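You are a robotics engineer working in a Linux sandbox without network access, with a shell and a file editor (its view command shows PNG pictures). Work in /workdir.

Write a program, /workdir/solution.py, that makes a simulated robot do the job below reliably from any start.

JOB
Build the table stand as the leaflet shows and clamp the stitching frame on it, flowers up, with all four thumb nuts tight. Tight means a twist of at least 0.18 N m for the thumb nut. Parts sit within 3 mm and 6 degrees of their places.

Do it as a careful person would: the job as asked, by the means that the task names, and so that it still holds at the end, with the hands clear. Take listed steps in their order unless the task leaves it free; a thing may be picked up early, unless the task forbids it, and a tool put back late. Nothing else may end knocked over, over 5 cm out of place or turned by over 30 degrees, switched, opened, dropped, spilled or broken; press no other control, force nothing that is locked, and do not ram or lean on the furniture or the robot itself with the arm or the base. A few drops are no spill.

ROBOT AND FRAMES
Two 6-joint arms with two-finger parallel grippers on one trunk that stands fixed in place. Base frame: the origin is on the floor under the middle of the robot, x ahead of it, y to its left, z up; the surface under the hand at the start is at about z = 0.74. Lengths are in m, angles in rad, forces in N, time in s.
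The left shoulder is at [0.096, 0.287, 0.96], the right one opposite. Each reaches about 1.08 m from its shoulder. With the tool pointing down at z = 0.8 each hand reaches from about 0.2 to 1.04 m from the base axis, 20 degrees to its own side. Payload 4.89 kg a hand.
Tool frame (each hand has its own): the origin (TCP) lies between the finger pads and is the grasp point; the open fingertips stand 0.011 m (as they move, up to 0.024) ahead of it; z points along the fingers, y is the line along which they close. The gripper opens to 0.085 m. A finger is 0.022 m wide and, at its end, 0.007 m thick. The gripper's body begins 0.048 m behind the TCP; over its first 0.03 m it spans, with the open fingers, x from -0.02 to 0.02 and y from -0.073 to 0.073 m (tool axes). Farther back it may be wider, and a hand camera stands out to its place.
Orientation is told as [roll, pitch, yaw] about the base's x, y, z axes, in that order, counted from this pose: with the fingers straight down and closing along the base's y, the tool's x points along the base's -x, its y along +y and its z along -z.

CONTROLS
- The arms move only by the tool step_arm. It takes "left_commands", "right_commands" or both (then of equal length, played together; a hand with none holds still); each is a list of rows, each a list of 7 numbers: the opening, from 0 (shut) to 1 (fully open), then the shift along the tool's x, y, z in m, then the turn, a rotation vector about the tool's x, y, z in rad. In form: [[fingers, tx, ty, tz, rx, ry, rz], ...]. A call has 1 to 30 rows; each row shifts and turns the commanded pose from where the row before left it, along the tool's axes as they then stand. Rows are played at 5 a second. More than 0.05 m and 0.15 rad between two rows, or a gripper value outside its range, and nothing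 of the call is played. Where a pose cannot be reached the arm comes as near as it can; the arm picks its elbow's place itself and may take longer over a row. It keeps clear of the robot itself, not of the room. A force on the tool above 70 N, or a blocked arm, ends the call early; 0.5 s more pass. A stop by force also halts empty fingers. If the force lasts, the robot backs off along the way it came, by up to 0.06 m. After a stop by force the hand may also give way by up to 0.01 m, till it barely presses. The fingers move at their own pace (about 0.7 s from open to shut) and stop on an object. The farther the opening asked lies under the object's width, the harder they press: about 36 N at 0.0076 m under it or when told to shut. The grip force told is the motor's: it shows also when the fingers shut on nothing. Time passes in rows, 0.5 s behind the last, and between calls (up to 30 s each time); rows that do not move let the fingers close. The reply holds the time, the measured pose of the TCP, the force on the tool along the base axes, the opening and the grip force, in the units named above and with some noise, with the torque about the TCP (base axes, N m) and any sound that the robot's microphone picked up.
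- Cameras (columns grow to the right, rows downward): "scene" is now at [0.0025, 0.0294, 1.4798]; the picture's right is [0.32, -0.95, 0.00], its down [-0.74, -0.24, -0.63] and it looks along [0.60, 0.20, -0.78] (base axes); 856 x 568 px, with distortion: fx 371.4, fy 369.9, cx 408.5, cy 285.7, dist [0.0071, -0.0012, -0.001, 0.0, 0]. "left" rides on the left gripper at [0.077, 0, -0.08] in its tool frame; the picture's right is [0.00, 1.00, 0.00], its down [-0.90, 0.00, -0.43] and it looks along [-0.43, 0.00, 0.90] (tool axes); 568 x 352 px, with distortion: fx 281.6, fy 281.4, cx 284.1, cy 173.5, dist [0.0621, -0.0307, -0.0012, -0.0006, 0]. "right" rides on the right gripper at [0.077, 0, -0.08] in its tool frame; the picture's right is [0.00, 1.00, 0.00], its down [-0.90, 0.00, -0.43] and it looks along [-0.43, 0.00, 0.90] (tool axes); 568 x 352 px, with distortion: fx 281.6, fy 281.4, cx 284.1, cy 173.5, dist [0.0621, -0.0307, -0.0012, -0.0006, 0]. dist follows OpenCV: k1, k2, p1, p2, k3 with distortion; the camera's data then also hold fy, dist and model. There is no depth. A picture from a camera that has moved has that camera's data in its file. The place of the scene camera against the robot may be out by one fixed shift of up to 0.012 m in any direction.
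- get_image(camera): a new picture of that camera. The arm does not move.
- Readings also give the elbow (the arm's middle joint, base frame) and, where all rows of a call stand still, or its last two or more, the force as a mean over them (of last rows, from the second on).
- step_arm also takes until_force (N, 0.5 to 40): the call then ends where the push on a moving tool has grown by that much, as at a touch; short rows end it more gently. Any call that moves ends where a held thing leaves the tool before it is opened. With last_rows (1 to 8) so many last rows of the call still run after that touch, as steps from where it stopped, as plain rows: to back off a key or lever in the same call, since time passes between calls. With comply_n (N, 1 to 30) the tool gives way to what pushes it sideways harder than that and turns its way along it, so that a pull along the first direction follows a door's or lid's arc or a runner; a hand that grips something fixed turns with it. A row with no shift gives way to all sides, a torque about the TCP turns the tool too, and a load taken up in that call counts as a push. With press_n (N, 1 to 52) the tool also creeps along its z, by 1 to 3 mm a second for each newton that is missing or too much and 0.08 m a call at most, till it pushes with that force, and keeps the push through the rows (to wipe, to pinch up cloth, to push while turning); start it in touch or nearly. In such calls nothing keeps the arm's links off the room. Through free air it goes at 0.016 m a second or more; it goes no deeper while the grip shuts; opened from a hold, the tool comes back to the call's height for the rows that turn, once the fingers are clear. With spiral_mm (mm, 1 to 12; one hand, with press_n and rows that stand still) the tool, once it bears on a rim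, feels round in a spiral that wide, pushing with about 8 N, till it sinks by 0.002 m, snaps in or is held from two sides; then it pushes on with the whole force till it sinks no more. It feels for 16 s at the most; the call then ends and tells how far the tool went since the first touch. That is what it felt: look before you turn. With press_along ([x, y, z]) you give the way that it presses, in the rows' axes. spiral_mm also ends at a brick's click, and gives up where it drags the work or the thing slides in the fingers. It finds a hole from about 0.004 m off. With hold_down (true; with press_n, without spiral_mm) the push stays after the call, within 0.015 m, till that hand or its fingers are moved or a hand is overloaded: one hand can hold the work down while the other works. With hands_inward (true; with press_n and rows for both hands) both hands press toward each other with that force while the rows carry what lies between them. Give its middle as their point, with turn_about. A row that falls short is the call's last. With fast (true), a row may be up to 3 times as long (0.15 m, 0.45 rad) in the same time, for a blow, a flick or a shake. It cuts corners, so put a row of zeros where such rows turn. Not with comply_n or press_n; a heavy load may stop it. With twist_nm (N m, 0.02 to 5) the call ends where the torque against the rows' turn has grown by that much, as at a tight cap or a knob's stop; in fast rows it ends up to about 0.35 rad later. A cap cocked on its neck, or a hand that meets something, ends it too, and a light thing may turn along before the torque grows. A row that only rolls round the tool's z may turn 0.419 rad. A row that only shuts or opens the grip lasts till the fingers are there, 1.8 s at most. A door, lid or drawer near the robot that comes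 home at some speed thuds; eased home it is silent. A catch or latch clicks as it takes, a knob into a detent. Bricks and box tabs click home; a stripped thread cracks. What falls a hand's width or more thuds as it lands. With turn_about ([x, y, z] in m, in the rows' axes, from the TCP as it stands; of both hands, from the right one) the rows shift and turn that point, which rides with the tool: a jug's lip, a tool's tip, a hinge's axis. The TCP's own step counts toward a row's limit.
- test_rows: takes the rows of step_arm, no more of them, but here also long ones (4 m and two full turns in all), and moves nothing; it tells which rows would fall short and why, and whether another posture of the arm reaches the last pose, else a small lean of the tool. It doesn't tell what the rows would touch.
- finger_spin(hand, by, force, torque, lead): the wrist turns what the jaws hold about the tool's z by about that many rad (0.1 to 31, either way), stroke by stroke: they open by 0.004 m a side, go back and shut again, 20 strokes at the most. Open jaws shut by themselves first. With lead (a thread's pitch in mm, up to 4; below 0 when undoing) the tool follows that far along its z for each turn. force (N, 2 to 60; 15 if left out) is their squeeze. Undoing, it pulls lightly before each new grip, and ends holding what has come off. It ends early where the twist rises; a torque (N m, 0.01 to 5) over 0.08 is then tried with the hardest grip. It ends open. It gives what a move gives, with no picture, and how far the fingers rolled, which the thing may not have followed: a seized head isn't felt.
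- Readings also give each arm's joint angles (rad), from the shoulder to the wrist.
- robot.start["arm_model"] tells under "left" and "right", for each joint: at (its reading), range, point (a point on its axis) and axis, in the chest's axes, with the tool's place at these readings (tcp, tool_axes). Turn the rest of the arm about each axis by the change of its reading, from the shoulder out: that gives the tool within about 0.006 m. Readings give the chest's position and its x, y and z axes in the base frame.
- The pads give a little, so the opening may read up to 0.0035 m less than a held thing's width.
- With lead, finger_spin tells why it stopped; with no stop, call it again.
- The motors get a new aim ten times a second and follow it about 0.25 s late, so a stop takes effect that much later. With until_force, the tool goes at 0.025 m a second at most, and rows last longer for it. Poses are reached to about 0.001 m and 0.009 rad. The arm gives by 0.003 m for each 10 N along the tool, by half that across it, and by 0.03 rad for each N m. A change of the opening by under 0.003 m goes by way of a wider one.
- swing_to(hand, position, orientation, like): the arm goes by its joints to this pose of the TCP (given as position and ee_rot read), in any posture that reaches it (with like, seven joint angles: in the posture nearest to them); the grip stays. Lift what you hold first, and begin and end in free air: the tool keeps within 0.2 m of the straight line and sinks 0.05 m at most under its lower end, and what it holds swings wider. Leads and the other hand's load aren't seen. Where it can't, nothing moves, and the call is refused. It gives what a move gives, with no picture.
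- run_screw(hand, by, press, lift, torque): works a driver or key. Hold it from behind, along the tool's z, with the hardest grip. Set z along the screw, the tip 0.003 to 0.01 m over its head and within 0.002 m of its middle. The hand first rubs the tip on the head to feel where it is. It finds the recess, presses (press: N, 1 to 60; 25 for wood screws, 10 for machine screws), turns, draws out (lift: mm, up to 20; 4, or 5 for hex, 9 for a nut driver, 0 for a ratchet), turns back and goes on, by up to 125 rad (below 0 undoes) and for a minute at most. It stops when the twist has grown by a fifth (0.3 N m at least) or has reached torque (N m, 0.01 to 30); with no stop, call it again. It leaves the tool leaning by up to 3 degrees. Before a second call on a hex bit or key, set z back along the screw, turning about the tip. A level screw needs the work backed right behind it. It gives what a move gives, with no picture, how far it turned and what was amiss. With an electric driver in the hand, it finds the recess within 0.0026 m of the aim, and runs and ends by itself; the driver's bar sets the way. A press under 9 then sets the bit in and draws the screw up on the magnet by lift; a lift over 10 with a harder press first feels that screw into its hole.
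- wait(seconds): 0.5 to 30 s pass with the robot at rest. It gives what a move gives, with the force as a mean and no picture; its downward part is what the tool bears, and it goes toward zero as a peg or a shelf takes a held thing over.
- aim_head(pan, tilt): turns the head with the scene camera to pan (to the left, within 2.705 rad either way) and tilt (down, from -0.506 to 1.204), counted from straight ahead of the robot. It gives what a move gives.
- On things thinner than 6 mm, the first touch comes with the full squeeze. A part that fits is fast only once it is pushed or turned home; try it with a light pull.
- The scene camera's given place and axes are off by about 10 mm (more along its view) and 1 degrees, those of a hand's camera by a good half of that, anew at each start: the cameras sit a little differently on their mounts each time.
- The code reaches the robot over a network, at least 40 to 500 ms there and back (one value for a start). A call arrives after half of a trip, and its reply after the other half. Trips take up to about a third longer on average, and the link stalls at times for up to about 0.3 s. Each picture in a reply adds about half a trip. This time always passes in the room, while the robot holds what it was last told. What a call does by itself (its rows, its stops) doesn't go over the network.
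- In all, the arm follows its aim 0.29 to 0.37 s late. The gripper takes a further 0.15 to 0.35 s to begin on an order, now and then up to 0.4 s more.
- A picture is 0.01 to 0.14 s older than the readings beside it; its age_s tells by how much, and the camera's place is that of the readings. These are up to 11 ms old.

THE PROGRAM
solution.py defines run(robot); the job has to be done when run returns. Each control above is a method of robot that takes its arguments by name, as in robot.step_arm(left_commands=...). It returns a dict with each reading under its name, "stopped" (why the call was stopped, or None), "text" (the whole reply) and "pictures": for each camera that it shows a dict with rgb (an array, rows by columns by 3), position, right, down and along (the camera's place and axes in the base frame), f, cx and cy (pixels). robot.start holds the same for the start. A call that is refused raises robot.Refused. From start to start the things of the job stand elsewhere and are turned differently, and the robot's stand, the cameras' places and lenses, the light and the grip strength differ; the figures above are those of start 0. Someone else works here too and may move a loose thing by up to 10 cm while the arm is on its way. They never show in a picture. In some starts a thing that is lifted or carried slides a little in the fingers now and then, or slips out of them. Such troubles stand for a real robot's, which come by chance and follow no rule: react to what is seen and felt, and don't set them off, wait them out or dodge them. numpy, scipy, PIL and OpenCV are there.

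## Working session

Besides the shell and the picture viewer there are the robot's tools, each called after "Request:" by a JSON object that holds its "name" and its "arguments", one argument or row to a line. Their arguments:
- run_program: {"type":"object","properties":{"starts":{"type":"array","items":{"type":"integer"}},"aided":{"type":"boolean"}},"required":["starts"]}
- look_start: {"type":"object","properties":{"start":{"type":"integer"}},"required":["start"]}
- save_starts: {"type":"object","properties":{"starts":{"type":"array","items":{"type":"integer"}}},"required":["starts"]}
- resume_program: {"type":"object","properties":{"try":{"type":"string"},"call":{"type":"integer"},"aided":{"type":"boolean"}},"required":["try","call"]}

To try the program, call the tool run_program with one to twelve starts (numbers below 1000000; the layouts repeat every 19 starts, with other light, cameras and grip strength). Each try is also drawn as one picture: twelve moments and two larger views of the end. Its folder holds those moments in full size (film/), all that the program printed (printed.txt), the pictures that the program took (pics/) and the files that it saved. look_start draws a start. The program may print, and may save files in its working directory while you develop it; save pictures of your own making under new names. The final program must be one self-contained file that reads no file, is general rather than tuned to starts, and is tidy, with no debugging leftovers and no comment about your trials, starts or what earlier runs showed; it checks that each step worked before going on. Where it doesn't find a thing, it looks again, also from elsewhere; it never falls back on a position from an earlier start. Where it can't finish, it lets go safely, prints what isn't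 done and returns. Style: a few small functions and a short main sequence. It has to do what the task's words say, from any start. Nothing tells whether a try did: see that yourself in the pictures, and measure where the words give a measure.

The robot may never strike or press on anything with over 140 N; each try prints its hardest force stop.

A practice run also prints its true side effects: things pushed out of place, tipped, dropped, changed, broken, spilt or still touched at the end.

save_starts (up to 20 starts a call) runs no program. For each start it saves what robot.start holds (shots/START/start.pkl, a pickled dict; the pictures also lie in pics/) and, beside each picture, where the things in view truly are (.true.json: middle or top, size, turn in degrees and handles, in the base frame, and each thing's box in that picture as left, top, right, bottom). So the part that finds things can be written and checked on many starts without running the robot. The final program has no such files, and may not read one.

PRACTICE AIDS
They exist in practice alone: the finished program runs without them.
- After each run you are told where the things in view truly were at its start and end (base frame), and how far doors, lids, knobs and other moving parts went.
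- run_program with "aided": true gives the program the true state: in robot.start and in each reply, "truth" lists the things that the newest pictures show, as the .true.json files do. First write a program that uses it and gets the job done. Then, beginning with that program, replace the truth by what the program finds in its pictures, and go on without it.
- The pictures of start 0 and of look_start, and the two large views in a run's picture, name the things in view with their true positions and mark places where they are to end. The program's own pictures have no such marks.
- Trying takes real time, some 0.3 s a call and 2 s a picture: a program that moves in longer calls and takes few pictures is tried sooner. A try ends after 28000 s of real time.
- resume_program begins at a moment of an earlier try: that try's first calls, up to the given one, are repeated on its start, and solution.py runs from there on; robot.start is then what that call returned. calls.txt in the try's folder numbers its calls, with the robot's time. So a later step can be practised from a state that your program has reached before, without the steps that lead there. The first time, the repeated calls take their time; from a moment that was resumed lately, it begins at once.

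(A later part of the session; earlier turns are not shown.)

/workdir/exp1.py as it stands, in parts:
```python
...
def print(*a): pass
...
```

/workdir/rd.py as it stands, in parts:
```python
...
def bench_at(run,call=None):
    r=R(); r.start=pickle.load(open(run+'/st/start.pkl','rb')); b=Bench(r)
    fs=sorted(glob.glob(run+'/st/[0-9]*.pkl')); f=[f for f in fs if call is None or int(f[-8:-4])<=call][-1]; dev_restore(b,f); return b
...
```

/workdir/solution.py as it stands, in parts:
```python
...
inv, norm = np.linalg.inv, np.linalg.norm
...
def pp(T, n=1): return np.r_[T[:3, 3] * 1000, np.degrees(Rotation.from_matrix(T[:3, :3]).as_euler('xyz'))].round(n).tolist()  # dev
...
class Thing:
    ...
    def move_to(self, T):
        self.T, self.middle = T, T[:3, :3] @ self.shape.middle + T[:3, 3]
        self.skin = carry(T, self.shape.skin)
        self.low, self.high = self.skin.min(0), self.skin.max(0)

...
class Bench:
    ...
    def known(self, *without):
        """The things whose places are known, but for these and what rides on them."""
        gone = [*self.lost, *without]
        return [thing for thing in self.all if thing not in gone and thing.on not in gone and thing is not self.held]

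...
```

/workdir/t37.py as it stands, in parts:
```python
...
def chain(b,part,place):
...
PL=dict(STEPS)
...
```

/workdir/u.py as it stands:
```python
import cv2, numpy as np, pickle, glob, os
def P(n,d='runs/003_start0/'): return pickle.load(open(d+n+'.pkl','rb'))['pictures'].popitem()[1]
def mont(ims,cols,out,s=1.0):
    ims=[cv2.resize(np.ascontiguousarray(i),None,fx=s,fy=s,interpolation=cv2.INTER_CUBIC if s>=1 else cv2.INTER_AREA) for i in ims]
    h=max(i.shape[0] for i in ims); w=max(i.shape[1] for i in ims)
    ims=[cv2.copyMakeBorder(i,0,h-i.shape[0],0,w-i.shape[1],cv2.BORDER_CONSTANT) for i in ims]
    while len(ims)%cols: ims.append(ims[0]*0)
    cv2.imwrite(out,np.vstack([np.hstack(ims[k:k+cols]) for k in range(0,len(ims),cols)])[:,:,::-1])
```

```bash
cd /workdir && cat src/a_geometry.py src/b_shapes.py; cat t36.py rd.py; free -m; grep -h '====' runs/029_start6*/log.txt | awk '{print $5}' | sort -n | tail -3; for s in 601 602 603 604 605 606 607 608 609 610 611 612; do echo $s $(grep '====' runs/029_start$s/log.txt | tail -1); done
```

```text
import collections
import contextlib
import functools
import itertools

import cv2
import numpy as np
from scipy.spatial.transform import Rotation

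inv, norm = np.linalg.inv, np.linalg.norm
UP = np.array([0.0, 0.0, 1.0])
TABLE = 0.74


# ---------------------------------------------------------------- poses

def pose(place=(0, 0, 0), turn=(0, 0, 0)):
    """4 x 4 matrix of a place (m) and a rotation vector (rad)."""
    T = np.eye(4)
    T[:3, :3], T[:3, 3] = Rotation.from_rotvec(turn).as_matrix(), place
    return T


def mm(x=0, y=0, z=0, yaw=0):
    """Pose from millimetres and degrees about z."""
    return pose(np.array([x, y, z]) / 1000, UP * np.radians(yaw))


def turn_of(T):
    return Rotation.from_matrix(T[:3, :3]).as_rotvec()


def carry(T, points):
    """Points carried by one pose or by a stack of poses."""
    return points @ np.swapaxes(T[..., :3, :3], -1, -2) + T[..., None, :3, 3]


def shifted(T, by):
    T = T.copy()
    T[..., :3, 3] += by
    return T


def unit(v):
    return v / (norm(v, axis=-1, keepdims=True) + 1e-12)


def wrap(angle):
    return (angle + np.pi) % (2 * np.pi) - np.pi


def cross(a, b):
    return a[..., [1, 2, 0]] * b[..., [2, 0, 1]] - a[..., [2, 0, 1]] * b[..., [1, 2, 0]]


def level(heading):
    return np.cos(np.subtract.outer(heading, (0, np.pi / 2, 0))) * (1, 1, 0)


def lean_of(T):
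    """How far the z axis is from plumb."""
    return np.arccos(np.minimum(abs(T[..., 2, 2]), 1))


def is_close(A, B):
    return norm((A - B)[:3, 3]) < 0.05 and norm(turn_of(inv(A) @ B)) < 0.15


def best(entries):
    """Of tuples that begin with a score, the one with the highest."""
    return max(entries, key=lambda entry: entry[0])


DOWN = pose(turn=(0, np.pi, 0))


# ---------------------------------------------------------------- shapes

def rect(width, depth):
    return np.array([[-1, -1], [1, -1], [1, 1], [-1, 1]]) * (width / 2, depth / 2)


def disc(diameter, sides=20):
    a = np.arange(sides) * 2 * np.pi / sides
    return np.c_[np.cos(a), np.sin(a)] * diameter / 2


def solid(colour, outline, *rings, at=(0, 0)):
    """A convex outline (mm) drawn through heights, each given as z or as (z, scale)."""
    rings = [ring if isinstance(ring, tuple) else (ring, 1) for ring in rings]
    return colour, np.array([np.c_[outline * s + at, np.full(len(outline), z)] for z, s in rings]) / 1000


def mark(outline, z, at=(0, 0)):
    """The rim of a hole in a top face."""
    return solid(None, outline, z, at=at)[1][0]


class Shape:
    """Convex solids and marks, with points along their edges and inside them."""

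    def __init__(self, solids, marks=(), step=0.002, below=np.inf):
        self.solids, self.marks = solids, marks
        self.colours = np.array([colour for colour, _ in solids])
        planes, edges, inner = [], [], []
        for k, (colour, V) in enumerate(solids):
            W = np.roll(V, -1, 1)
            side = unit(np.cross((W - V)[:-1], V[1:] - V[:-1]))
            cap = np.tile(unit(np.cross(V[0, 1] - V[0, 0], V[0, 2] - V[0, 1])), (1, V.shape[1], 1))
            faces = np.concatenate([-cap, side, cap])
            flat = np.concatenate([faces, -(faces * np.concatenate([V[:1], V])).sum(2, keepdims=True)], 2)
            planes.append(np.r_[flat[0, :1], flat[1:-1].reshape(-1, 4), flat[-1, :1]])
            for edge in ((V, W, faces[:-1], faces[1:]), (V[:-1], V[1:], np.roll(side, 1, 1), side)):
                edge = np.concatenate(edge, 2).reshape(-1, 12)
                edges += [np.c_[edge, np.full(len(edge), k)]] * (colour not in ('flower', 'hole', 'table'))
            ring = V[len(V) // 2:][0, ::max(1, V.shape[1] // 4)]
            inner.append(np.concatenate([ring + (V.mean((0, 1)) - ring) * s for s in (0.3, 0.7)]))
        edges += [np.c_[V, np.roll(V, -1, 0), np.tile([*UP, *UP, -1], (len(V), 1))] for V in marks]
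        self.planes, self.first = np.concatenate(planes), np.cumsum([0] + [len(p) for p in planes[:-1]])
        self.inner = np.concatenate(inner)
        self.corners = np.concatenate([V.reshape(-1, 3) for _, V in solids])
        self.middle = (self.corners.min(0) + self.corners.max(0)) / 2
        self.radius = norm(self.corners - self.middle, axis=1).max()
        self.sample(np.concatenate(edges), step, below)

    def sample(self, edges, step, below):
        lengths = norm(edges[:, 3:6] - edges[:, :3], axis=1)
        counts = np.maximum(1, np.round(lengths / np.where(edges[:, 12] < 0, min(step, 0.003), step))).astype(int)
        share = np.concatenate([(np.arange(n) + 0.5) / n for n in counts])[:, None]
        edges = np.repeat(edges, counts, 0)
        points = edges[:, :3] * (1 - share) + edges[:, 3:6] * share
        own = edges[:, 12:] == np.arange(len(self.solids))
        bare = ((np.where(own, 1, self.gaps(points)).min(1) > 3e-4) | (edges[:, 12] < 0)) & (points[:, 2] < below)
        self.points, edges = points[bare], edges[bare]
        self.tangents, self.faces = unit(edges[:, 3:6] - edges[:, :3]), edges[:, 6:12].reshape(-1, 2, 3)
        self.sharp = (self.faces.prod(1).sum(1) < 0.6) | (edges[:, 12] < 0)
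        self.skin = np.r_[self.corners, self.points[::max(1, round(0.006 / step))]]

    def gaps(self, points):
        """How far each point lies outside each solid, at least."""
        return np.maximum.reduceat(points @ self.planes[:, :3].T + self.planes[:, 3], self.first, 1)

    def entries(self, eye, points):
        """The share of the way from the eye to each point at which each solid is met, else inf."""
        slope = (points - eye) @ self.planes[:, :3].T
        share = -(self.planes[:, :3] @ eye + self.planes[:, 3] + 1e-4) / np.where(slope == 0, 1e-12, slope)
        enter = np.maximum.reduceat(np.where(slope < 0, share, 0), self.first, 1)
        leave = np.minimum.reduceat(np.where(slope < 0, 1, np.minimum(share, 1)), self.first, 1)
        return np.where(enter < leave, enter, np.inf)

    def edges_from(self, eye):
        """Indices of the edge points that show as lines from there."""
        facing = np.einsum('nk,nfk->nf', eye - self.points, self.faces) > 0
        i = np.flatnonzero(np.where(self.sharp, facing.any(1), facing.sum(1) == 1))
        return i[self.entries(eye, self.points[i]).min(1) > 1]

    def colours_from(self, eye):
        """The colour that covers each inner point from there."""
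        return self.colours[self.entries(eye, self.inner).argmin(1)]


def joined(members, step=0.006):
    """One shape from (shape, pose) pairs."""
    return Shape([(colour, carry(T, V)) for shape, T in members for colour, V in shape.solids],
                 [carry(T, V) for shape, T in members for V in shape.marks], step)


BOTH = (-1, 1)
POSTS = [(115 * x, 97 * y) for y in BOTH for x in BOTH]
LEG_HOLES = (-99.75, -33.25, 33.25, 99.75)
ROUND = ('pincushion', 'thumb nut')
LEAFLET_STEP = solid('table', rect(419, 12), 0, 0.3, at=(0, -141))
SHAPES = {
    'board': Shape([solid('wood', rect(290, 290), 0, 22)],
                   [mark(rect(16.5, 16.5), 22, at) for at in POSTS] +
                   [mark(rect(10.4, 10.4), 22, (0, 122)), mark(rect(82, 44), 22, (-40, -112)),
                    mark(disc(10.8, 12), 22, (55, -112))], 0.008),
    'dish': Shape([solid('teal', rect(77, 39), 0, 2.5)] +
                  [solid('teal', rect(77, 2.4), 1.5, 23.8, at=(0, 19.6 * y)) for y in BOTH] +
                  [solid('teal', rect(2.4, 39), 1.5, 23.8, at=(38.4 * x, 0)) for x in BOTH], (), 0.003),
    'pincushion': Shape([solid('wood', disc(9.6, 10), 0, 15), solid('wood', disc(40), 15, 29),
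                         solid('red', disc(39.8), 29, 32, (36.3, 0.91), (41.3, 0.72), (43.2, 0.45), (44.3, 0.15))], (), 0.003),
    'leg': Shape([solid('wood', rect(16, 16), 0, 15), solid('wood', rect(23.5, 23.5), 15, 104.6),
                  solid('any', disc(5.9, 12), 104.6, 147)], (), 0.003),
    'side bar': Shape([solid('wood', rect(38.8, 38), 0, 16, at=(0, 95.1 * y)) for y in BOTH] +
                      [solid('wood', rect(31.2, 152.2), 0, 12, at=(-3.8, 0)), solid('wood', rect(7.6, 151.8), 0, 19.4, at=(15.6, 0))],
                      [mark(disc(7.7, 12), 16, (-4.5, 97 * y)) for y in BOTH], 0.004),
    'frame': Shape([solid('wood', rect(259.4, 16), 0, 14, at=(0, 66.9 * y)) for y in BOTH] +
                   [solid('wood', rect(15.6, 117.8), 0, 14, at=(121.9 * x, 0)) for x in BOTH] +
                   [solid('white', rect(228.2, 117.8), 0, 3), solid('flower', rect(34, 34), 2, 3.5, at=(-76, -18))], (), 0.006),
    'toe clamp': Shape([solid('wood', rect(23.8, 32), 0, 20, at=(0, 7)), solid('wood', rect(23.8, 14), 10.7, 20, at=(0, -16)),
                        solid('hole', rect(4, 4), 19.4, 20.4, at=(0, 11))], [mark(disc(7.6, 12), 20, (0, 11))]),
    'thumb nut': Shape([solid('brass', disc(14, 12), 0, 6), solid('brass', disc(25.8), 6, 14.8, (16, 0.91)),
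                        solid('hole', rect(3, 3), 15.4, 16.4)], [mark(disc(6.6, 12), 16)]),
    'chart post': Shape([solid('wood', rect(10, 10), 0, 15), solid('wood', rect(15.6, 15.6), 15, 140),
                         solid('wood', rect(101.8, 14), 140, 157)], [mark(rect(92, 2.8), 157)], 0.004),
    'card': Shape([solid('any', rect(89.8, 2.1), 0, 65)], (), 0.003),
    'leg rack': Shape([solid('wood', rect(255.6, 55.6), 0, 20.3)], [mark(rect(18.2, 18.2), 20.3, (x, 0)) for x in LEG_HOLES], 0.005),
    'post rack': Shape([solid('wood', rect(256, 51.8), 0, 20)], [mark(rect(12, 12), 20, (-65.25, 0))], 0.005),
    'holder': Shape([solid('wood', rect(56, 44), 0, 20)], [mark(disc(11.7, 12), 20)], 0.003),
    'leaflet': Shape([solid('white', rect(419, 186) - (0, 40), 0, (266, (1, 0.01))), LEAFLET_STEP], (), 0.008),
}
TIPS = {kind: Shape(SHAPES[kind].solids, (), 0.001, z) for kind, z in (('leg', 0.02), ('chart post', 0.02), ('pincushion', 0.014))}
LEAFLET_FOOT = Shape([solid('white', rect(419, 24), 0, 1, at=(0, -121)), LEAFLET_STEP], (), 0.008)
# What stands on the next table and at this one's far end, from this table's right edge.
SURROUNDINGS = Shape([solid('any', rect(2000, 500), 0, z, at=(0, y)) for y, z in ((-340, 115), (1240, 70))], (), 0.1)
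RACKS = {'leg rack': [('leg', mm(x, 0, 5)) for x in LEG_HOLES],
         'post rack': [('chart post', mm(-65.25, 0, 5)), ('card', mm(69.75, 0, 8))]}


def fingertip(width):
    """How far the fingertips stand ahead of the TCP, in metres."""
    return np.sqrt(0.0575 ** 2 - (width / 2 - 0.0055) ** 2) - 0.033


@functools.lru_cache(None)
def gripper(width_mm):
    """The fingers, the body and the camera, in the tool frame."""
    tip, half = 1000 * fingertip(width_mm / 1000), width_mm / 2
    slices = [(-160, 76, 30, 38), (-92, 76, 0, 42), (-88, 40, 0, 72), (-68, 40, 0, 72),
              (tip - 51, 30, half, half + 32), (tip - 38, 24, half, half + 18), (tip - 20, 22, half, half + 12),
              (tip, 22, half, half + 8)]
    solids = [solid('any', disc(115, 14), -160, -83), solid('any', rect(40, 70), -88, -48),
              solid('any', rect(36, 32), -108, -76, at=(84, 0)), solid('any', rect(40, 32), -130, -77, at=(55, 0))]
    for y in BOTH:
        rings = [np.c_[rect(wide, outer - inner) + (0, y * (outer + inner) / 2), np.full(4, z)] / 1000
                 for z, wide, inner, outer in slices[1:]]
        solids += [('any', np.array(pair)) for pair in zip(rings, rings[1:])]
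    return Shape(solids, (), 0.012)


class Thing:
    """Something in the room: where it is believed to be, and what it rides on."""

    def __init__(self, kind, T, shape=None, on=None):
        self.kind, self.shape, self.on = kind, shape or SHAPES[kind], on
        self.move_to(T)

    def move_to(self, T):
        self.T, self.middle = T, T[:3, :3] @ self.shape.middle + T[:3, 3]
        self.skin = carry(T, self.shape.skin)
        self.low, self.high = self.skin.min(0), self.skin.max(0)

    def own(self, points):
        """Points in the thing's own frame."""
        return (points - self.T[:3, 3]) @ self.T[:3, :3]

    def gaps(self, points):
        return self.shape.gaps(self.own(points)).min(1)

    def hides(self, eye, points):
        rays = unit(points - eye)
        near = norm(np.cross(rays, self.middle - eye), axis=1) < self.shape.radius
        if near.any():
            near[near] = self.shape.entries(self.own(eye), self.own(points[near] - 0.002 * rays[near])).min(1) <= 1
        return near

    def overlaps(self, other):
        return self.is_near(other, 0) and (other.gaps(carry(self.T, self.shape.inner)) < 0.0015).mean() > 0.15

    def gap_to(self, other, enough=0.03):
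        """About how far the two lie apart, up to `enough`; below zero where they overlap."""
        return other.gap_from(self.skin, self.gap_from(other.skin, enough)) if self.is_near(other, enough) else enough

    def is_near(self, other, gap):
        return max(*(self.low - other.high), *(other.low - self.high)) < gap

    def gap_from(self, points, enough):
        points = points[((points > self.low - enough) & (points < self.high + enough)).all(1)]
        return min(self.gaps(points).min(), enough) if len(points) else enough
# t36.py run call first last x y : look-again offline from a saved state
from ov import *
import dev
class O:
    def write(s,t): sys.stdout.write(t.replace('np.float64','').replace('.0,',','))
    def flush(s): pass
def L(*a,level=1):
    if 'review' not in a[0]: print(*a,file=O())
dev.log=L
run=sys.argv[1]; call,a,z=map(int,sys.argv[2:5]); place=np.array([*map(float,sys.argv[5:7]),740])/1000
b=bench_at('runs/'+run,call); views=[view_of(b,'runs/'+run,n) for n in range(a,z+1)]
for k,p in STEPS: b.begun[k]=p
for kind in sys.argv[7:]: b.lose(min((t for t in b.known() if t.kind==kind),key=lambda t:norm(t.middle-place)))
print('lost',[t.kind for t in b.lost]); t0=time.time()
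b.review(views[:4]); print('lost',[t.kind for t in b.lost],round(time.time()-t0))
if b.lost: b.review(views); print('lost',[t.kind for t in b.lost],round(time.time()-t0)); b.seek(views,True,.5,place)
print('lost',[t.kind for t in b.lost],round(time.time()-t0),[(t.kind,pp(t.T,0),(t.middle*1000).round()) for t in b.known() if norm((t.middle-place)[:2])<.12])
dev.LOG.append(0); os.makedirs('st',exist_ok=True); dev.CALLS[:]=[int(run[-3:]),0,0]; dev.dev_save(b,''); dev.LOG.pop()
from dev import *
import dev
class R: pass
def bench_at(run,call=None):
    r=R(); r.start=pickle.load(open(run+'/st/start.pkl','rb')); b=Bench(r)
    fs=sorted(glob.glob(run+'/st/[0-9]*.pkl')); f=[f for f in fs if call is None or int(f[-8:-4])<=call][-1]; dev_restore(b,f); return b
def view_of(b,run,n):
    p,w=pickle.load(open(run+'/st/p%03d.pkl'%n,'rb'))
    side=min(b.arms,key=lambda a:abs(a.camera.K[0,0]-p['f'])+abs(a.camera.K[0,2]-p['cx'])+(0 if p.get('name',a.side)==a.side else 9)) if 'side' not in p else b.arms[p['side']!='left']
    return View(p,side.camera,w)
               total        used        free      shared  buff/cache   available
Mem:            3984         352        3615          13         253        3632
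Swap:              0           0           0
402
408
408
601 ==== call 713 cpu 355 real 4377
602 ==== call 826 cpu 402 real 4411
603 ==== call 717 cpu 205 real 4558
604 ==== call 557 cpu 384 real 2944
605 ==== call 664 cpu 296 real 4560
606 ==== call 503 cpu 104 real 3855
607 ==== call 779 cpu 408 real 4292
608 ==== call 765 cpu 360 real 4887
609 ==== call 291 cpu 134 real 1459
610 ==== call 371 cpu 117 real 1980
611 ==== call 275 cpu 57 real 1201
612 ==== call 613 cpu 212 real 3955
```

```bash
cd /workdir && ls -l --time-style=full-iso runs/029_start609/log.txt runs/029_start611/log.txt runs/029_start609/printed.txt runs/029_start611/printed.txt runs/029_start606/log.txt runs/029_start606/st/start.pkl; dmesg 2>/dev/null | tail -5; cat /sys/fs/cgroup/memory.events 2>/dev/null; cat /sys/fs/cgroup/memory.max /sys/fs/cgroup/memory.peak 2>/dev/null; cat t37.py; cat build.py; cat ov.py | head -30; ls
```

```text
-rw-r--r-- 1 agent agent   53648 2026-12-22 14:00:10.066821431 +0000 runs/029_start606/log.txt
-rw-r--r-- 1 agent agent 2665335 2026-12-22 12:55:49.007786832 +0000 runs/029_start606/st/start.pkl
-rw-r--r-- 1 agent agent   37250 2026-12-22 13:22:26.550725960 +0000 runs/029_start609/log.txt
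-rw-r--r-- 1 agent agent    1173 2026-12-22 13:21:57.230724723 +0000 runs/029_start609/printed.txt
-rw-r--r-- 1 agent agent   29593 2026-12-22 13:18:45.114716620 +0000 runs/029_start611/log.txt
-rw-r--r-- 1 agent agent     370 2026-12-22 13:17:33.698713608 +0000 runs/029_start611/printed.txt
# chains of moves for dropped parts
from rd import *
def E(x,y,z,r,p,w): return pose(np.array([x,y,z])/1000,Rotation.from_euler('xyz',[r,p,w],degrees=True).as_rotvec())
def chain(b,part,place):
    t0=time.time(); kind=part.kind
    for _ in range(5):
        goals=alike(kind,b.board.T@place); P=Planner(b.arms,b.known(part))
        if m:=P.move(kind,part.T,goals): print('   direct',round(m.cost,2),m.arm.side,pp(inv(m.hold),0),'lean',np.degrees([lean_of(part.T@m.hold),lean_of(m.goal@m.hold)]).round(),round(time.time()-t0)); return True
        for cr in (False,True):
            if m:=P.relay(part,goals,b.spots,b.board.T[2,3],cr): break
        if not m:
            p=P.push(part,b.spots); print('   none; push',p and (p[0].side,pp(p[1],0),p[2]*1000),round(time.time()-t0)); return False
        print('   relay','cramped'*cr,round(m.cost,2),m.arm.side,pp(inv(m.hold),0),'lean',np.degrees([lean_of(part.T@m.hold),lean_of(m.goal@m.hold)]).round(),'to',pp(m.goal,0),round(time.time()-t0)); part.move_to(m.goal)
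PL=dict(STEPS)
def case(run,call,kind,T,k=0,clear=False):
    b=bench_at('runs/026_start%d'%run,call); print(run,kind,flush=True)
    ts=[t for t in b.all if t.kind==kind and t.on is not b.board]
    part=next((t for t in ts if t in b.lost),None) or min(ts,key=lambda t:norm(t.middle-T[:3,3]))
    if part in b.lost: b.lost.remove(part)
    part.on=None; part.move_to(T)
    if clear:
        for t,p in zip([t for t in ts if t is not part],[p for j,p in enumerate(PL[kind]) if j!=k and not b.mounted(kind,p)]): t.on=b.board; t.move_to(b.board.T@p)
    chain(b,part,PL[kind][k])
C={'301':lambda:case(301,None,'leg',E(728,18,750,90,0,123),2,True),
   '317':lambda:case(317,None,'thumb nut',E(606,23,755,180,0,0),1),
   '312':lambda:case(312,230,'side bar',shifted(pose(turn=UP*1.54)@resting('side bar',(180,-6.2),.7387),(.728,.391,0)),0),
   '314':lambda:case(314,None,'pincushion',E(732,-45,786,128,6,161)),
   '304':lambda:case(304,None,'thumb nut',E(785,146,750,90,-15,20),1)}
if __name__=='__main__':
  for a in sys.argv[1:]:
    if a=='309':
        b=bench_at('runs/026_start309',115); dev_restore(b,'st/0309.pkl')
        for t in sorted([t for t in b.known() if t.kind=='leg'],key=lambda t:-lean_of(t.T))[:2]: print(309,pp(t.T,0)); T=t.T; chain(b,t,PL['leg'][3]); t.move_to(T)
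    else: C[a]()
import glob,sys,re
src=''.join(open(f).read() for f in sorted(glob.glob('/workdir/src/[a-z]_*.py')))
args=dict(a.split('=',1) for a in sys.argv[1:] if '=' in a)
if 'final' in sys.argv:
    src=''.join(l for l in src.splitlines(True) if not l.rstrip().endswith('# dev') and not l.lstrip().startswith('log('))
else:
    src=src.replace("[], [0, 0], None, None  # dev","[], [0, 0], %r, %r  # dev"%(args.get('stop'),args.get('resume')))
src=src.replace('TRACE, DEV = [], {}','TRACE, DEV = [], '+args.get('dev','{}'))
if 'final' in sys.argv: src=src.replace('dev_offset(measure_seat(bench, views, arm.carried(view.tool), seat))','measure_seat(bench, views, arm.carried(view.tool), seat)').replace('\n        bench.get_to_know()','\n    bench.get_to_know()')
compile(src,'solution.py','exec'); open('/workdir/solution.py','w').write(src); print(len(src.splitlines()),'lines')
# overlays from fits.pkl
from t8 import *
def fits(run): return pickle.load(open('runs/%s/st/fits.pkl'%run,'rb'))
_b={}
def bench(run):
    if run not in _b: _b[run]=bench_at('runs/'+run)
    return _b[run]
def V(run,n): return view_of(bench(run),'runs/'+run,n)
if __name__=='__main__':
    ims=[]
    for a in sys.argv[2:]:
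        run,n,*w=a.split(':'); v=V(run,int(n)); f=[f for f in fits(run) if f[0]==int(n)][0]
        t=Thing(f[1],f[2+int(w[0] if w else 1)]); im=zoom(v,t,400,int(w[1]) if len(w)>1 else 10); cv2.putText(im,a[4:],(3,14),0,.5,(255,255,0),1); ims.append(im)
    mont(ims,int(sys.argv[1]),'v/s.png',1)
C0.pkl
__pycache__
a.py
base.py
build.py
c1.py
c2.py
cal.pkl
dev.py
dev029.txt
e.py
e1.py
e10.py
e11.py
e2.py
e3.py
e4.py
e5.py
e6.py
e7.py
e8.py
e9.py
ed.py
exp1.py
exp2.py
fit0.py
l2.sh
lg.sh
m1.py
m2.py
m3.py
mods0.py
ov.py
p1.py
pics
rd.py
runs
sh.py
shots
sol_013.py
sol_next.py
solution.py
src
src_012
src_013
src_018
src_023
src_024
src_026
src_027
src_029
st
st1.py
st2.py
st3.py
start0
t0.py
t1.py
t10.py
t11.py
t12.py
t13.py
t14.py
t15.py
t16.py
t17.py
t18.py
t19.py
t2.py
t20.py
t21.py
t22.py
t23.py
t24.py
t25.py
t26.py
t27.py
t28.py
t29.py
t3.py
t30.py
t31.py
t32.py
t33.py
t34.py
t35.py
t36.py
t37.py
t38.py
t39.py
t4.py
t40.py
t41.py
t5.py
t6.py
t7.py
t7b.py
t8.py
t9.py
tab.py
tune.py
u.py
v
vis0.py
```

```bash
cd /workdir && export OMP_NUM_THREADS=1 OPENBLAS_NUM_THREADS=1 && cat > t42.py <<'E'
from t37 import *
import resource
def mem(): return resource.getrusage(resource.RUSAGE_SELF).ru_maxrss//1024
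b=bench_at('runs/029_start611',275); print(mem(),[t.kind for t in b.lost])
for t in b.known():
    if t.kind=='side bar': print(pp(t.T), t.on and t.on.kind)
part=min((t for t in b.known() if t.kind=='side bar'),key=lambda t:norm(t.middle-(.827,.527,.74)))
T=part.T
for k in (0,1): chain(b,part,PL['side bar'][k]); part.move_to(T); print(mem())
E
(cat dev.py | head -5; python build.py; cp solution.py /tmp/sol_chk.py; timeout 500 python t42.py; /usr/bin/time -v python t36.py 029_start609 291 87 90 749 402 'side bar' 2>&1 | grep -v '^\s[A-LN-Z]' | cut -c1-300 | head -30)
```

```text
import glob,pickle,json,time,sys,os
for f in sorted(glob.glob('/workdir/src/[a-%s]_*.py'%os.environ.get('UPTO','z'))): exec(compile(open(f).read(),f,'exec'))
from u import mont
np.set_printoptions(precision=2,suppress=True,linewidth=200)
def load(i): return pickle.load(open(glob.glob('/workdir/runs/00[89]_start%d/survey.pkl'%i)[0],'rb'))
1803 lines
91 []
[671.8, 187.0, 851.2, 0.0, 0.0, -93.3] board
[827.1, 527.5, 739.2, 0.0, 0.0, 110.4] None
   direct 0.27 left [-15.0, 0.0, 26.0, 180.0, 0.0, 90.0] lean [0. 0.] 0
92
   relay  0.55 left [-15.0, 0.0, 26.0, 180.0, 0.0, 90.0] lean [0. 0.] to [740.0, 516.0, 739.0, 0.0, 0.0, 90.0] 4
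   relay  0.55 left [-15.0, -0.0, 26.0, 180.0, 0.0, -90.0] lean [0. 0.] to [740.0, 516.0, 739.0, 0.0, 0.0, -90.0] 8
   relay  0.55 left [-15.0, 0.0, 26.0, 180.0, 0.0, 90.0] lean [0. 0.] to [740.0, 516.0, 739.0, 0.0, 0.0, 90.0] 12
   relay  0.55 left [-15.0, -0.0, 26.0, 180.0, 0.0, -90.0] lean [0. 0.] to [740.0, 516.0, 739.0, 0.0, 0.0, -90.0] 16
   relay  0.55 left [-15.0, 0.0, 26.0, 180.0, 0.0, 90.0] lean [0. 0.] to [740.0, 516.0, 739.0, 0.0, 0.0, 90.0] 20
96
bash: line 58: /usr/bin/time: No such file or directory
```

```bash
cd /workdir && for s in 609 602; do echo "== $s"; grep -v 'mount \[\|miss\|review\|travel\| pic \|====\|recall' runs/029_start$s/log.txt | cut -c1-200 | awk '/^dish/{f=1} f' | head -48; done
```

```text
== 609
dish [-40.0, -112.0, 16.0, 0.0, 0.0, 0.0] True 0.25 right [554.1, -312.4, 738.8, 0.0, 0.0, -163.6] [0.0, -0.0, 33.4, 180.0, 0.0, 0.0] 0.06 
  seen 0.82 [-0.8, -0.5, 0.0, 0.0, 0.0, 0.1]
  gripped 41.9 of 41.9 [1.  0.1 0. ] 100.5 35.9
DROP dish [518.0, -80.3, 865.7, 179.9, 0.0, -130.7]
SETBACK dev drop
  search dish 8 3 [(np.float64(0.61), [513.0, -269.0, 739.0, 0.0, 0.0, -137.0])]
  search dish 8 3 [(np.float64(0.6), [513.0, -269.0, 739.0, 0.0, 0.0, 43.0])]
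  search dish 8 3 [(np.float64(0.6), [513.0, -269.0, 739.0, 0.0, 0.0, 43.0])]
  search dish 104 3 [(np.float64(0.58), [514.0, -270.0, 739.0, 4.0, -0.0, -137.0]), (np.float64(0.33), [506.0, -261.0, 756.0, -36.0, 0.0, -137.0])]
  search dish 104 3 [(np.float64(0.58), [514.0, -270.0, 739.0, 4.0, -0.0, -137.0]), (np.float64(0.33), [506.0, -261.0, 756.0, -36.0, 0.0, -137.0])]
dish [-40.0, -112.0, 16.0, 0.0, 0.0, 0.0] True 0.7 left [513.2, -268.6, 738.8, 0.0, 0.0, 42.8] [-0.0, 19.5, 36.4, 180.0, 0.0, 180.0] 0.021 
  seen 0.55 [1.4, -0.5, 0.0, 0.0, 0.0, -0.5]
   stopped stopped in row 4 (left hand): the force on the tool changed by as much as was asked; the commanded p [ 0.5 -0.2  1.3] [529.3, -282.8, 787.3, 179.7, 0.0, -137.9] 0.0214
SETBACK the left arm was stopped: stopped in row 4 (left hand): the force on the tool changed by as much as was asked; the commanded pose now lies on the row'
dish [-40.0, -112.0, 16.0, 0.0, 0.0, 0.0] True 0.7 left [514.1, -269.2, 738.8, 0.0, 0.0, 42.9] [0.0, 38.3, 36.4, 180.0, 0.0, 90.0] 0.021 
  seen 0.58 [0.2, 0.4, 0.0, 0.0, 0.0, -0.3]
   stopped stopped in row 3 (left hand): the force on the tool changed by as much as was asked; the commanded p [0.  0.9 2. ] [487.6, -293.9, 787.4, -180.0, -0.1, 133.0] 0.0215
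SETBACK the left arm was stopped: stopped in row 3 (left hand): the force on the tool changed by as much as was asked; the commanded pose now lies on the row'
dish [-40.0, -112.0, 16.0, 0.0, 0.0, 0.0] True 0.7 left [514.3, -268.7, 738.8, 0.0, 0.0, 43.1] [0.0, -19.5, 36.4, 180.0, 0.0, 0.0] 0.021 
  seen 0.55 [0.1, -0.5, 0.0, 0.0, 0.0, -1.2]
   stopped stopped in row 4 (left hand): the force on the tool changed by as much as was asked; the commanded p [-0.1  0.3  1.6] [529.0, -282.7, 787.5, 179.9, -0.2, 42.0] 0.0214
SETBACK the left arm was stopped: stopped in row 4 (left hand): the force on the tool changed by as much as was asked; the commanded pose now lies on the row'
FAILED dish the left arm was stopped: stopped in row 4 (left hand): the force on the tool changed by as much as was asked; the commanded pose now lies on the row's line, as far along as the tool got
pincushion [55.0, -112.0, 9.0, 0.0, 0.0, 0.0] False 1.62 left [552.8, -128.6, 783.1, 180.0, 0.0, 24.2] [-13.8, -0.0, 1.5, -0.0, -35.0, 180.0] 0.058 [426.0, -53.9, 758.8, 90.0, 90.0, 0.0]
  seen 0.5 [1.9, -0.1, 0.0, 0.0, 0.0, 0.0]
  gripped 40.2 of 40.0 [ 0.8 -0.7  0.3] 338.9 35.3
DROP pincushion [467.8, -86.3, 847.9, -156.4, -23.3, -117.9]
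SETBACK dev drop
  search pincushion 11 2 [(0.84, [459.0, -52.0, 742.0, 45.0, 0.0, 23.0])]
pincushion [55.0, -112.0, 9.0, 0.0, 0.0, 0.0] True 0.99 left [459.2, -52.3, 742.5, 45.4, 0.0, 22.7] [11.0, 0.0, 40.6, -152.6, -0.0, 90.0] 0.058 
  seen 0.69 [0.2, -0.2, 0.2, 0.0, -0.2, -0.2]
  gripped 40.0 of 40.0 [ 0.2  0.2 -0.1] 391.9 35.9
  stand 0.82 [218] [0.47, 0.21, 0.0, 0.0, 0.0, 0.04]
  in hand 0.55 [-1.1, 0.1, 1.6, -0.0, 0.0, 0.0] of 0.45 0.55 0.56
  tip 0.22 19 [-6.13  0.01  0.9 ]
  seat 0.81 [364] [-0.05, -0.03, 0.0, 0.0, 0.0, -0.0]
    peck 0 [-0.0, -1.72, 10.74, -0.12, -0.48, -0.29] F [-1.2 -3.3  8. ] M [-0.06 -0.08 -0.07] 402.9
    peck 1 [0.2, -0.82, 11.84, -0.25, -0.38, -0.31] F [-2.1 -4.6  7.9] M [-0.17 -0.03 -0.08] 406.4
    peck 2 [0.3, -2.12, 7.04, -0.22, 0.09, 0.15] F [-1.1 -2.7  1.7] M [-0.11  0.01 -0.05] 410.1
   stopped stopped in row 5 (left hand): the force on the tool changed by as much as was asked; the commanded p [ 0.6  0.  -2.3] [460.2, 109.7, 792.5, -179.6, 27.7, 164.6] 0.04
    lower [0.25, -0.59, 2.04, -0.4, -0.16, 0.15] [ 0.6  0.  -2.3] [-0.07  0.03 -0.01] 412.1 True
    lower [0.15, -0.59, 1.54, -0.41, -0.4, 0.07] [ 0.2 -1.1  8.5] [-0.12  0.   -0.01] 413.9 False
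    borne True 1.5411297365836019
  placed pincushion 0.84 [0.2, -0.8, 0.0, 0.0, 0.0, -0.0] of 0.84 0.81
leg [115.0, 97.0, 7.0, 0.0, 0.0, 0.0] True 0.1 right [648.7, -252.9, 743.8, 0.0, 0.0, 86.6] [0.0, -0.0, 103.1, 180.0, 0.0, 0.0] 0.042 
  seen 0.83 [-0.5, 0.4, 0.0, 0.0, 0.0, -0.0]
  gripped 23.7 of 24.0 [-0.1 -0.9  0. ] 433.3 35.9
  stand 0.86 [126] [-0.31, -0.69, 0.0, 0.0, 0.0, -0.13]
== 602
dish [-40.0, -112.0, 16.0, 0.0, 0.0, 0.0] True 0.64 left [668.3, -47.2, 738.7, 0.0, 0.0, -106.1] [-1.9, 0.0, 34.0, 180.0, 6.0, 180.0] 0.06 
  seen 0.74 [0.4, -0.0, 0.0, 0.0, 0.0, -0.3]
  gripped 41.9 of 41.9 [0.1 0.3 0.1] 91.3 38.4
DROP dish [626.4, 82.5, 849.7, -179.9, -5.9, 80.4]
SETBACK dev drop
  search dish 8 2 [(np.float64(0.82), [664.0, -44.0, 739.0, 0.0, 0.0, 74.0])]
dish [-40.0, -112.0, 16.0, 0.0, 0.0, 0.0] True 0.36 left [664.0, -44.3, 738.7, 0.0, 0.0, 74.4] [-0.0, 0.0, 33.4, 180.0, 0.0, 180.0] 0.06 
  seen 0.77 [0.2, -0.1, 0.0, 0.0, 0.0, -0.1]
   stopped stopped in row 4 (left hand): the force on the tool changed by as much as was asked; the commanded p [-0.6 -0.1  2. ] [665.8, -42.9, 782.1, -179.7, 0.1, -105.6] 0.0601
SETBACK the left arm was stopped: stopped in row 4 (left hand): the force on the tool changed by as much as was asked; the commanded pose now lies on the row'
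  search dish 8 2 [(np.float64(0.78), [644.0, -66.0, 739.0, 0.0, 0.0, 75.0])]
dish [-40.0, -112.0, 16.0, 0.0, 0.0, 0.0] True 0.15 left [643.5, -66.5, 738.7, 0.0, 0.0, 75.0] [0.0, -0.0, 33.4, 180.0, 0.0, 0.0] 0.06 
  seen 0.76 [-0.0, 0.0, 0.0, 0.0, 0.0, -0.1]
  gripped 41.9 of 41.9 [-1.1  0.   0.1] 170.3 38.8
  stand 0.8 [116] [-0.03, 0.64, 0.0, 0.0, 0.0, -0.03]
  in hand 0.7 [0.5, 0.0, 0.0, -0.0, -0.0, -0.1] of 0.7 0.7 0.7
  seat 0.83 [159] [-0.06, -0.04, 0.0, 0.0, 0.0, -0.01]
    peck 0 [0.74, 0.1, 1.4, 0.11, -0.23, 0.12] F [-0.4  0.4 -0.7] M [-0.04  0.03  0.01] 178.8
   stopped stopped in row 3 (left hand): the force on the tool changed by as much as was asked; the commanded p [-0.3 -0.5  0.6] [575.7, 257.5, 788.1, 179.8, 0.0, 89.1] 0.0419
    lower [0.87, 0.07, 0.2, 0.11, -0.23, 0.12] [-0.3 -0.5  0.6] [-0.02  0.03  0.  ] 180.0 True
    borne True 0.19890739581629457
  placed dish 0.78 [-0.4, -0.5, 0.0, 0.0, 0.0, 0.2] of 0.78 0.76
pincushion [55.0, -112.0, 9.0, 0.0, 0.0, 0.0] False 1.24 right [975.5, -64.3, 738.7, 0.0, 0.0, -0.8] [4.7, -0.0, 47.4, 158.0, -12.2, -117.6] 0.058 [676.2, -33.5, 742.4, -35.6, 30.2, -174.9]
  seen 0.73 [0.6, 1.4, 0.0, 0.0, 0.0, -0.0]
  gripped 38.9 of 40.0 [ 0.3 -0.1  0.4] 209.5 38.4
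   TEXT step_arm ['heard: thud']
DROP pincushion [945.5, -73.7, 989.7, 176.6, 29.0, -134.8]
SETBACK dev drop
  search pincushion 11 2 [(0.88, [982.0, -62.0, 739.0, 0.0, 0.0, -4.0])]
pincushion [55.0, -112.0, 9.0, 0.0, 0.0, 0.0] False 1.76 right [982.2, -61.8, 738.7, 0.0, 0.0, -4.4] [-1.7, 0.0, 47.0, 167.1, -12.6, 46.4] 0.058 [684.1, -47.2, 742.4, -35.6, 30.2, 125.1]
  seen 0.82 [0.0, 0.2, 0.0, 0.0, 0.0, -0.0]
  gripped 39.3 of 40.0 [ 0.2  0.7 -0.4] 268.8 38.0
  in hand 0.69 [0.2, -0.1, 0.2, 0.0, -3.4, -0.0] of 0.55 0.58 0.69
  tip 0.0 0 [-4.93  0.   -0.8 ]
    peck 0 [-0.59, 0.38, 6.41, 0.15, -0.23, 0.07] F [-0.1 -0.5 -0.4] M [ 0.   -0.05 -0.02] 283.9
   stopped stopped in row 5 (right hand): the force on the tool changed by as much as was asked; the commanded  [0.1 0.3 0.5] [660.0, -46.5, 783.0, 179.9, 23.9, 180.0] 0.0393
    lower [-0.62, 0.71, 0.01, 0.09, -0.12, 0.04] [0.1 0.3 0.5] [-0.02 -0.02 -0.01] 285.4 True
    borne True 0.014245332764284413
  placed pincushion 0.73 [2.5, 1.2, 2.6, 0.0, 0.0, -0.0] of 0.73 0.84
  search pincushion 11 2 [(0.65, [677.0, -36.0, 742.0, 45.0, 0.0, -57.0])]
  search thumb nut 6 2 [(0.73, [505.0, 239.0, 739.0, 0.0, 0.0, 2.0])]
  search pincushion 11 2 [(0.88, [680.0, -47.0, 742.0, 45.0, -0.0, -92.0]), (0.36, [970.0, 522.0, 805.0, 180.0, 0.0, 16.0])]
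pincushion [55.0, -112.0, 9.0, 0.0, 0.0, 0.0] True 0.93 left [679.8, -46.9, 742.4, 45.4, -0.0, -91.8] [11.0, -0.0, 40.6, -152.6, -0.0, 90.0] 0.058 
  seen 0.83 [0.1, 0.1, -0.1, 0.0, 0.7, 0.7]
  gripped 39.1 of 40.0 [ 1.1  0.6 -0.5] 366.1 39.1
  stand 0.76 [328] [-0.23, 0.41, 0.0, 0.0, 0.0, -0.04]
  in hand 0.73 [-1.3, 0.0, 2.3, -0.0, 0.0, 0.0] of 0.58 0.73 0.74
  tip 0.7 21 [-0.06  0.25  0.01]
```

```bash
cd /workdir && export OMP_NUM_THREADS=1 OPENBLAS_NUM_THREADS=1 && cat sh.py; grep -n 'pic \|DROP\|search dish\|seen\|TRUTH\|====' runs/029_start609/log.txt | sed -n 20,62p | cut -c1-160; cat >> t36.py <<'E'
import resource; print('maxrss',resource.getrusage(resource.RUSAGE_SELF).ru_maxrss//1024)
E
python t36.py 029_start609 291 87 90 749 402 'side bar' | cut -c1-250
```

```text
# sh.py out cols run:n[:cx,cy,r] ... raw crops
import sys,pickle,cv2,numpy as np
from u import mont
ims=[]
for a in sys.argv[3:]:
    f=a.split(':'); p,w=pickle.load(open('runs/%s/st/p%03d.pkl'%(f[0],int(f[1])),'rb')); im=p['rgb']
    if len(f)>2:
        cx,cy,r=map(int,f[2].split(',')); k=200/r
        im=cv2.warpAffine(im,np.array([[k,0,200-cx*k],[0,k,200-cy*k]]),(400,400),flags=cv2.INTER_CUBIC)
    im=np.ascontiguousarray(im); cv2.putText(im,f[0][4:]+':'+f[1],(3,14),0,.5,(255,255,0),1); ims.append(im)
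mont(ims,int(sys.argv[2]),'v/%s.png'%sys.argv[1],1)
86:      pic 20 call 42
93:  search dish 1 2 [(np.float64(0.74), [554.0, -312.0, 739.0, 0.0, 0.0, -164.0])]
98:==== call 42 cpu 8 real 165
103:      pic 21 call 44
104:  seen 0.82 [-0.8, -0.5, 0.0, 0.0, 0.0, 0.1]
109:DROP dish [518.0, -80.3, 865.7, 179.9, 0.0, -130.7]
115:      pic 22 call 54
119:      pic 23 call 56
123:      pic 24 call 58
127:      pic 25 call 60
148:  search dish 8 3 [(np.float64(0.61), [513.0, -269.0, 739.0, 0.0, 0.0, -137.0])]
154:      pic 26 call 63
158:      pic 27 call 65
162:      pic 28 call 67
166:      pic 29 call 69
170:      pic 30 call 71
174:      pic 31 call 73
180:      pic 32 call 76
184:      pic 33 call 78
188:      pic 34 call 80
192:      pic 35 call 82
196:      pic 36 call 84
200:      pic 37 call 86
225:  search dish 8 3 [(np.float64(0.6), [513.0, -269.0, 739.0, 0.0, 0.0, 43.0])]
227:  search dish 8 3 [(np.float64(0.6), [513.0, -269.0, 739.0, 0.0, 0.0, 43.0])]
228:  search dish 104 3 [(np.float64(0.58), [514.0, -270.0, 739.0, 4.0, -0.0, -137.0]), (np.float64(0.33), [506.0, -261.0, 756.0, -36.0, 0.0, -137.0])]
229:  search dish 104 3 [(np.float64(0.58), [514.0, -270.0, 739.0, 4.0, -0.0, -137.0]), (np.float64(0.33), [506.0, -261.0, 756.0, -36.0, 0.0, -137.0])]
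230:==== call 87 cpu 97 real 460
237:      pic 38 call 90
238:  seen 0.55 [1.4, -0.5, 0.0, 0.0, 0.0, -0.5]
245:      pic 39 call 97
249:      pic 40 call 99
253:      pic 41 call 101
257:      pic 42 call 103
274:==== call 104 cpu 98 real 560
279:      pic 43 call 106
280:  seen 0.58 [0.2, 0.4, 0.0, 0.0, 0.0, -0.3]
287:      pic 44 call 112
291:      pic 45 call 114
295:      pic 46 call 116
299:      pic 47 call 118
315:==== call 119 cpu 99 real 632
320:      pic 48 call 121
lost ['side bar']
  recall side bar board 0.38 [-0.9, 2.5, 43.1, -2.1, -3.7, 0.1]
  search side bar 24 2 [(0.91, [817, 425, 739, 0, 0, 33.0]), (0.37, [556, 474, 779, 180, -6, -1.0])]
lost [] 8
lost [] 8 [('side bar', [817.0, 425.0, 739.0, 0.0, 0.0, 33.0], array([817., 425., 748.]))]
==== call 609 cpu 9 real 1797949478
maxrss 547
```

```bash
cd /workdir && python sh.py a 3 029_start609:38 029_start609:39 029_start609:40 029_start609:41 029_start609:42 029_start609:21
```

```text
(no output)
```

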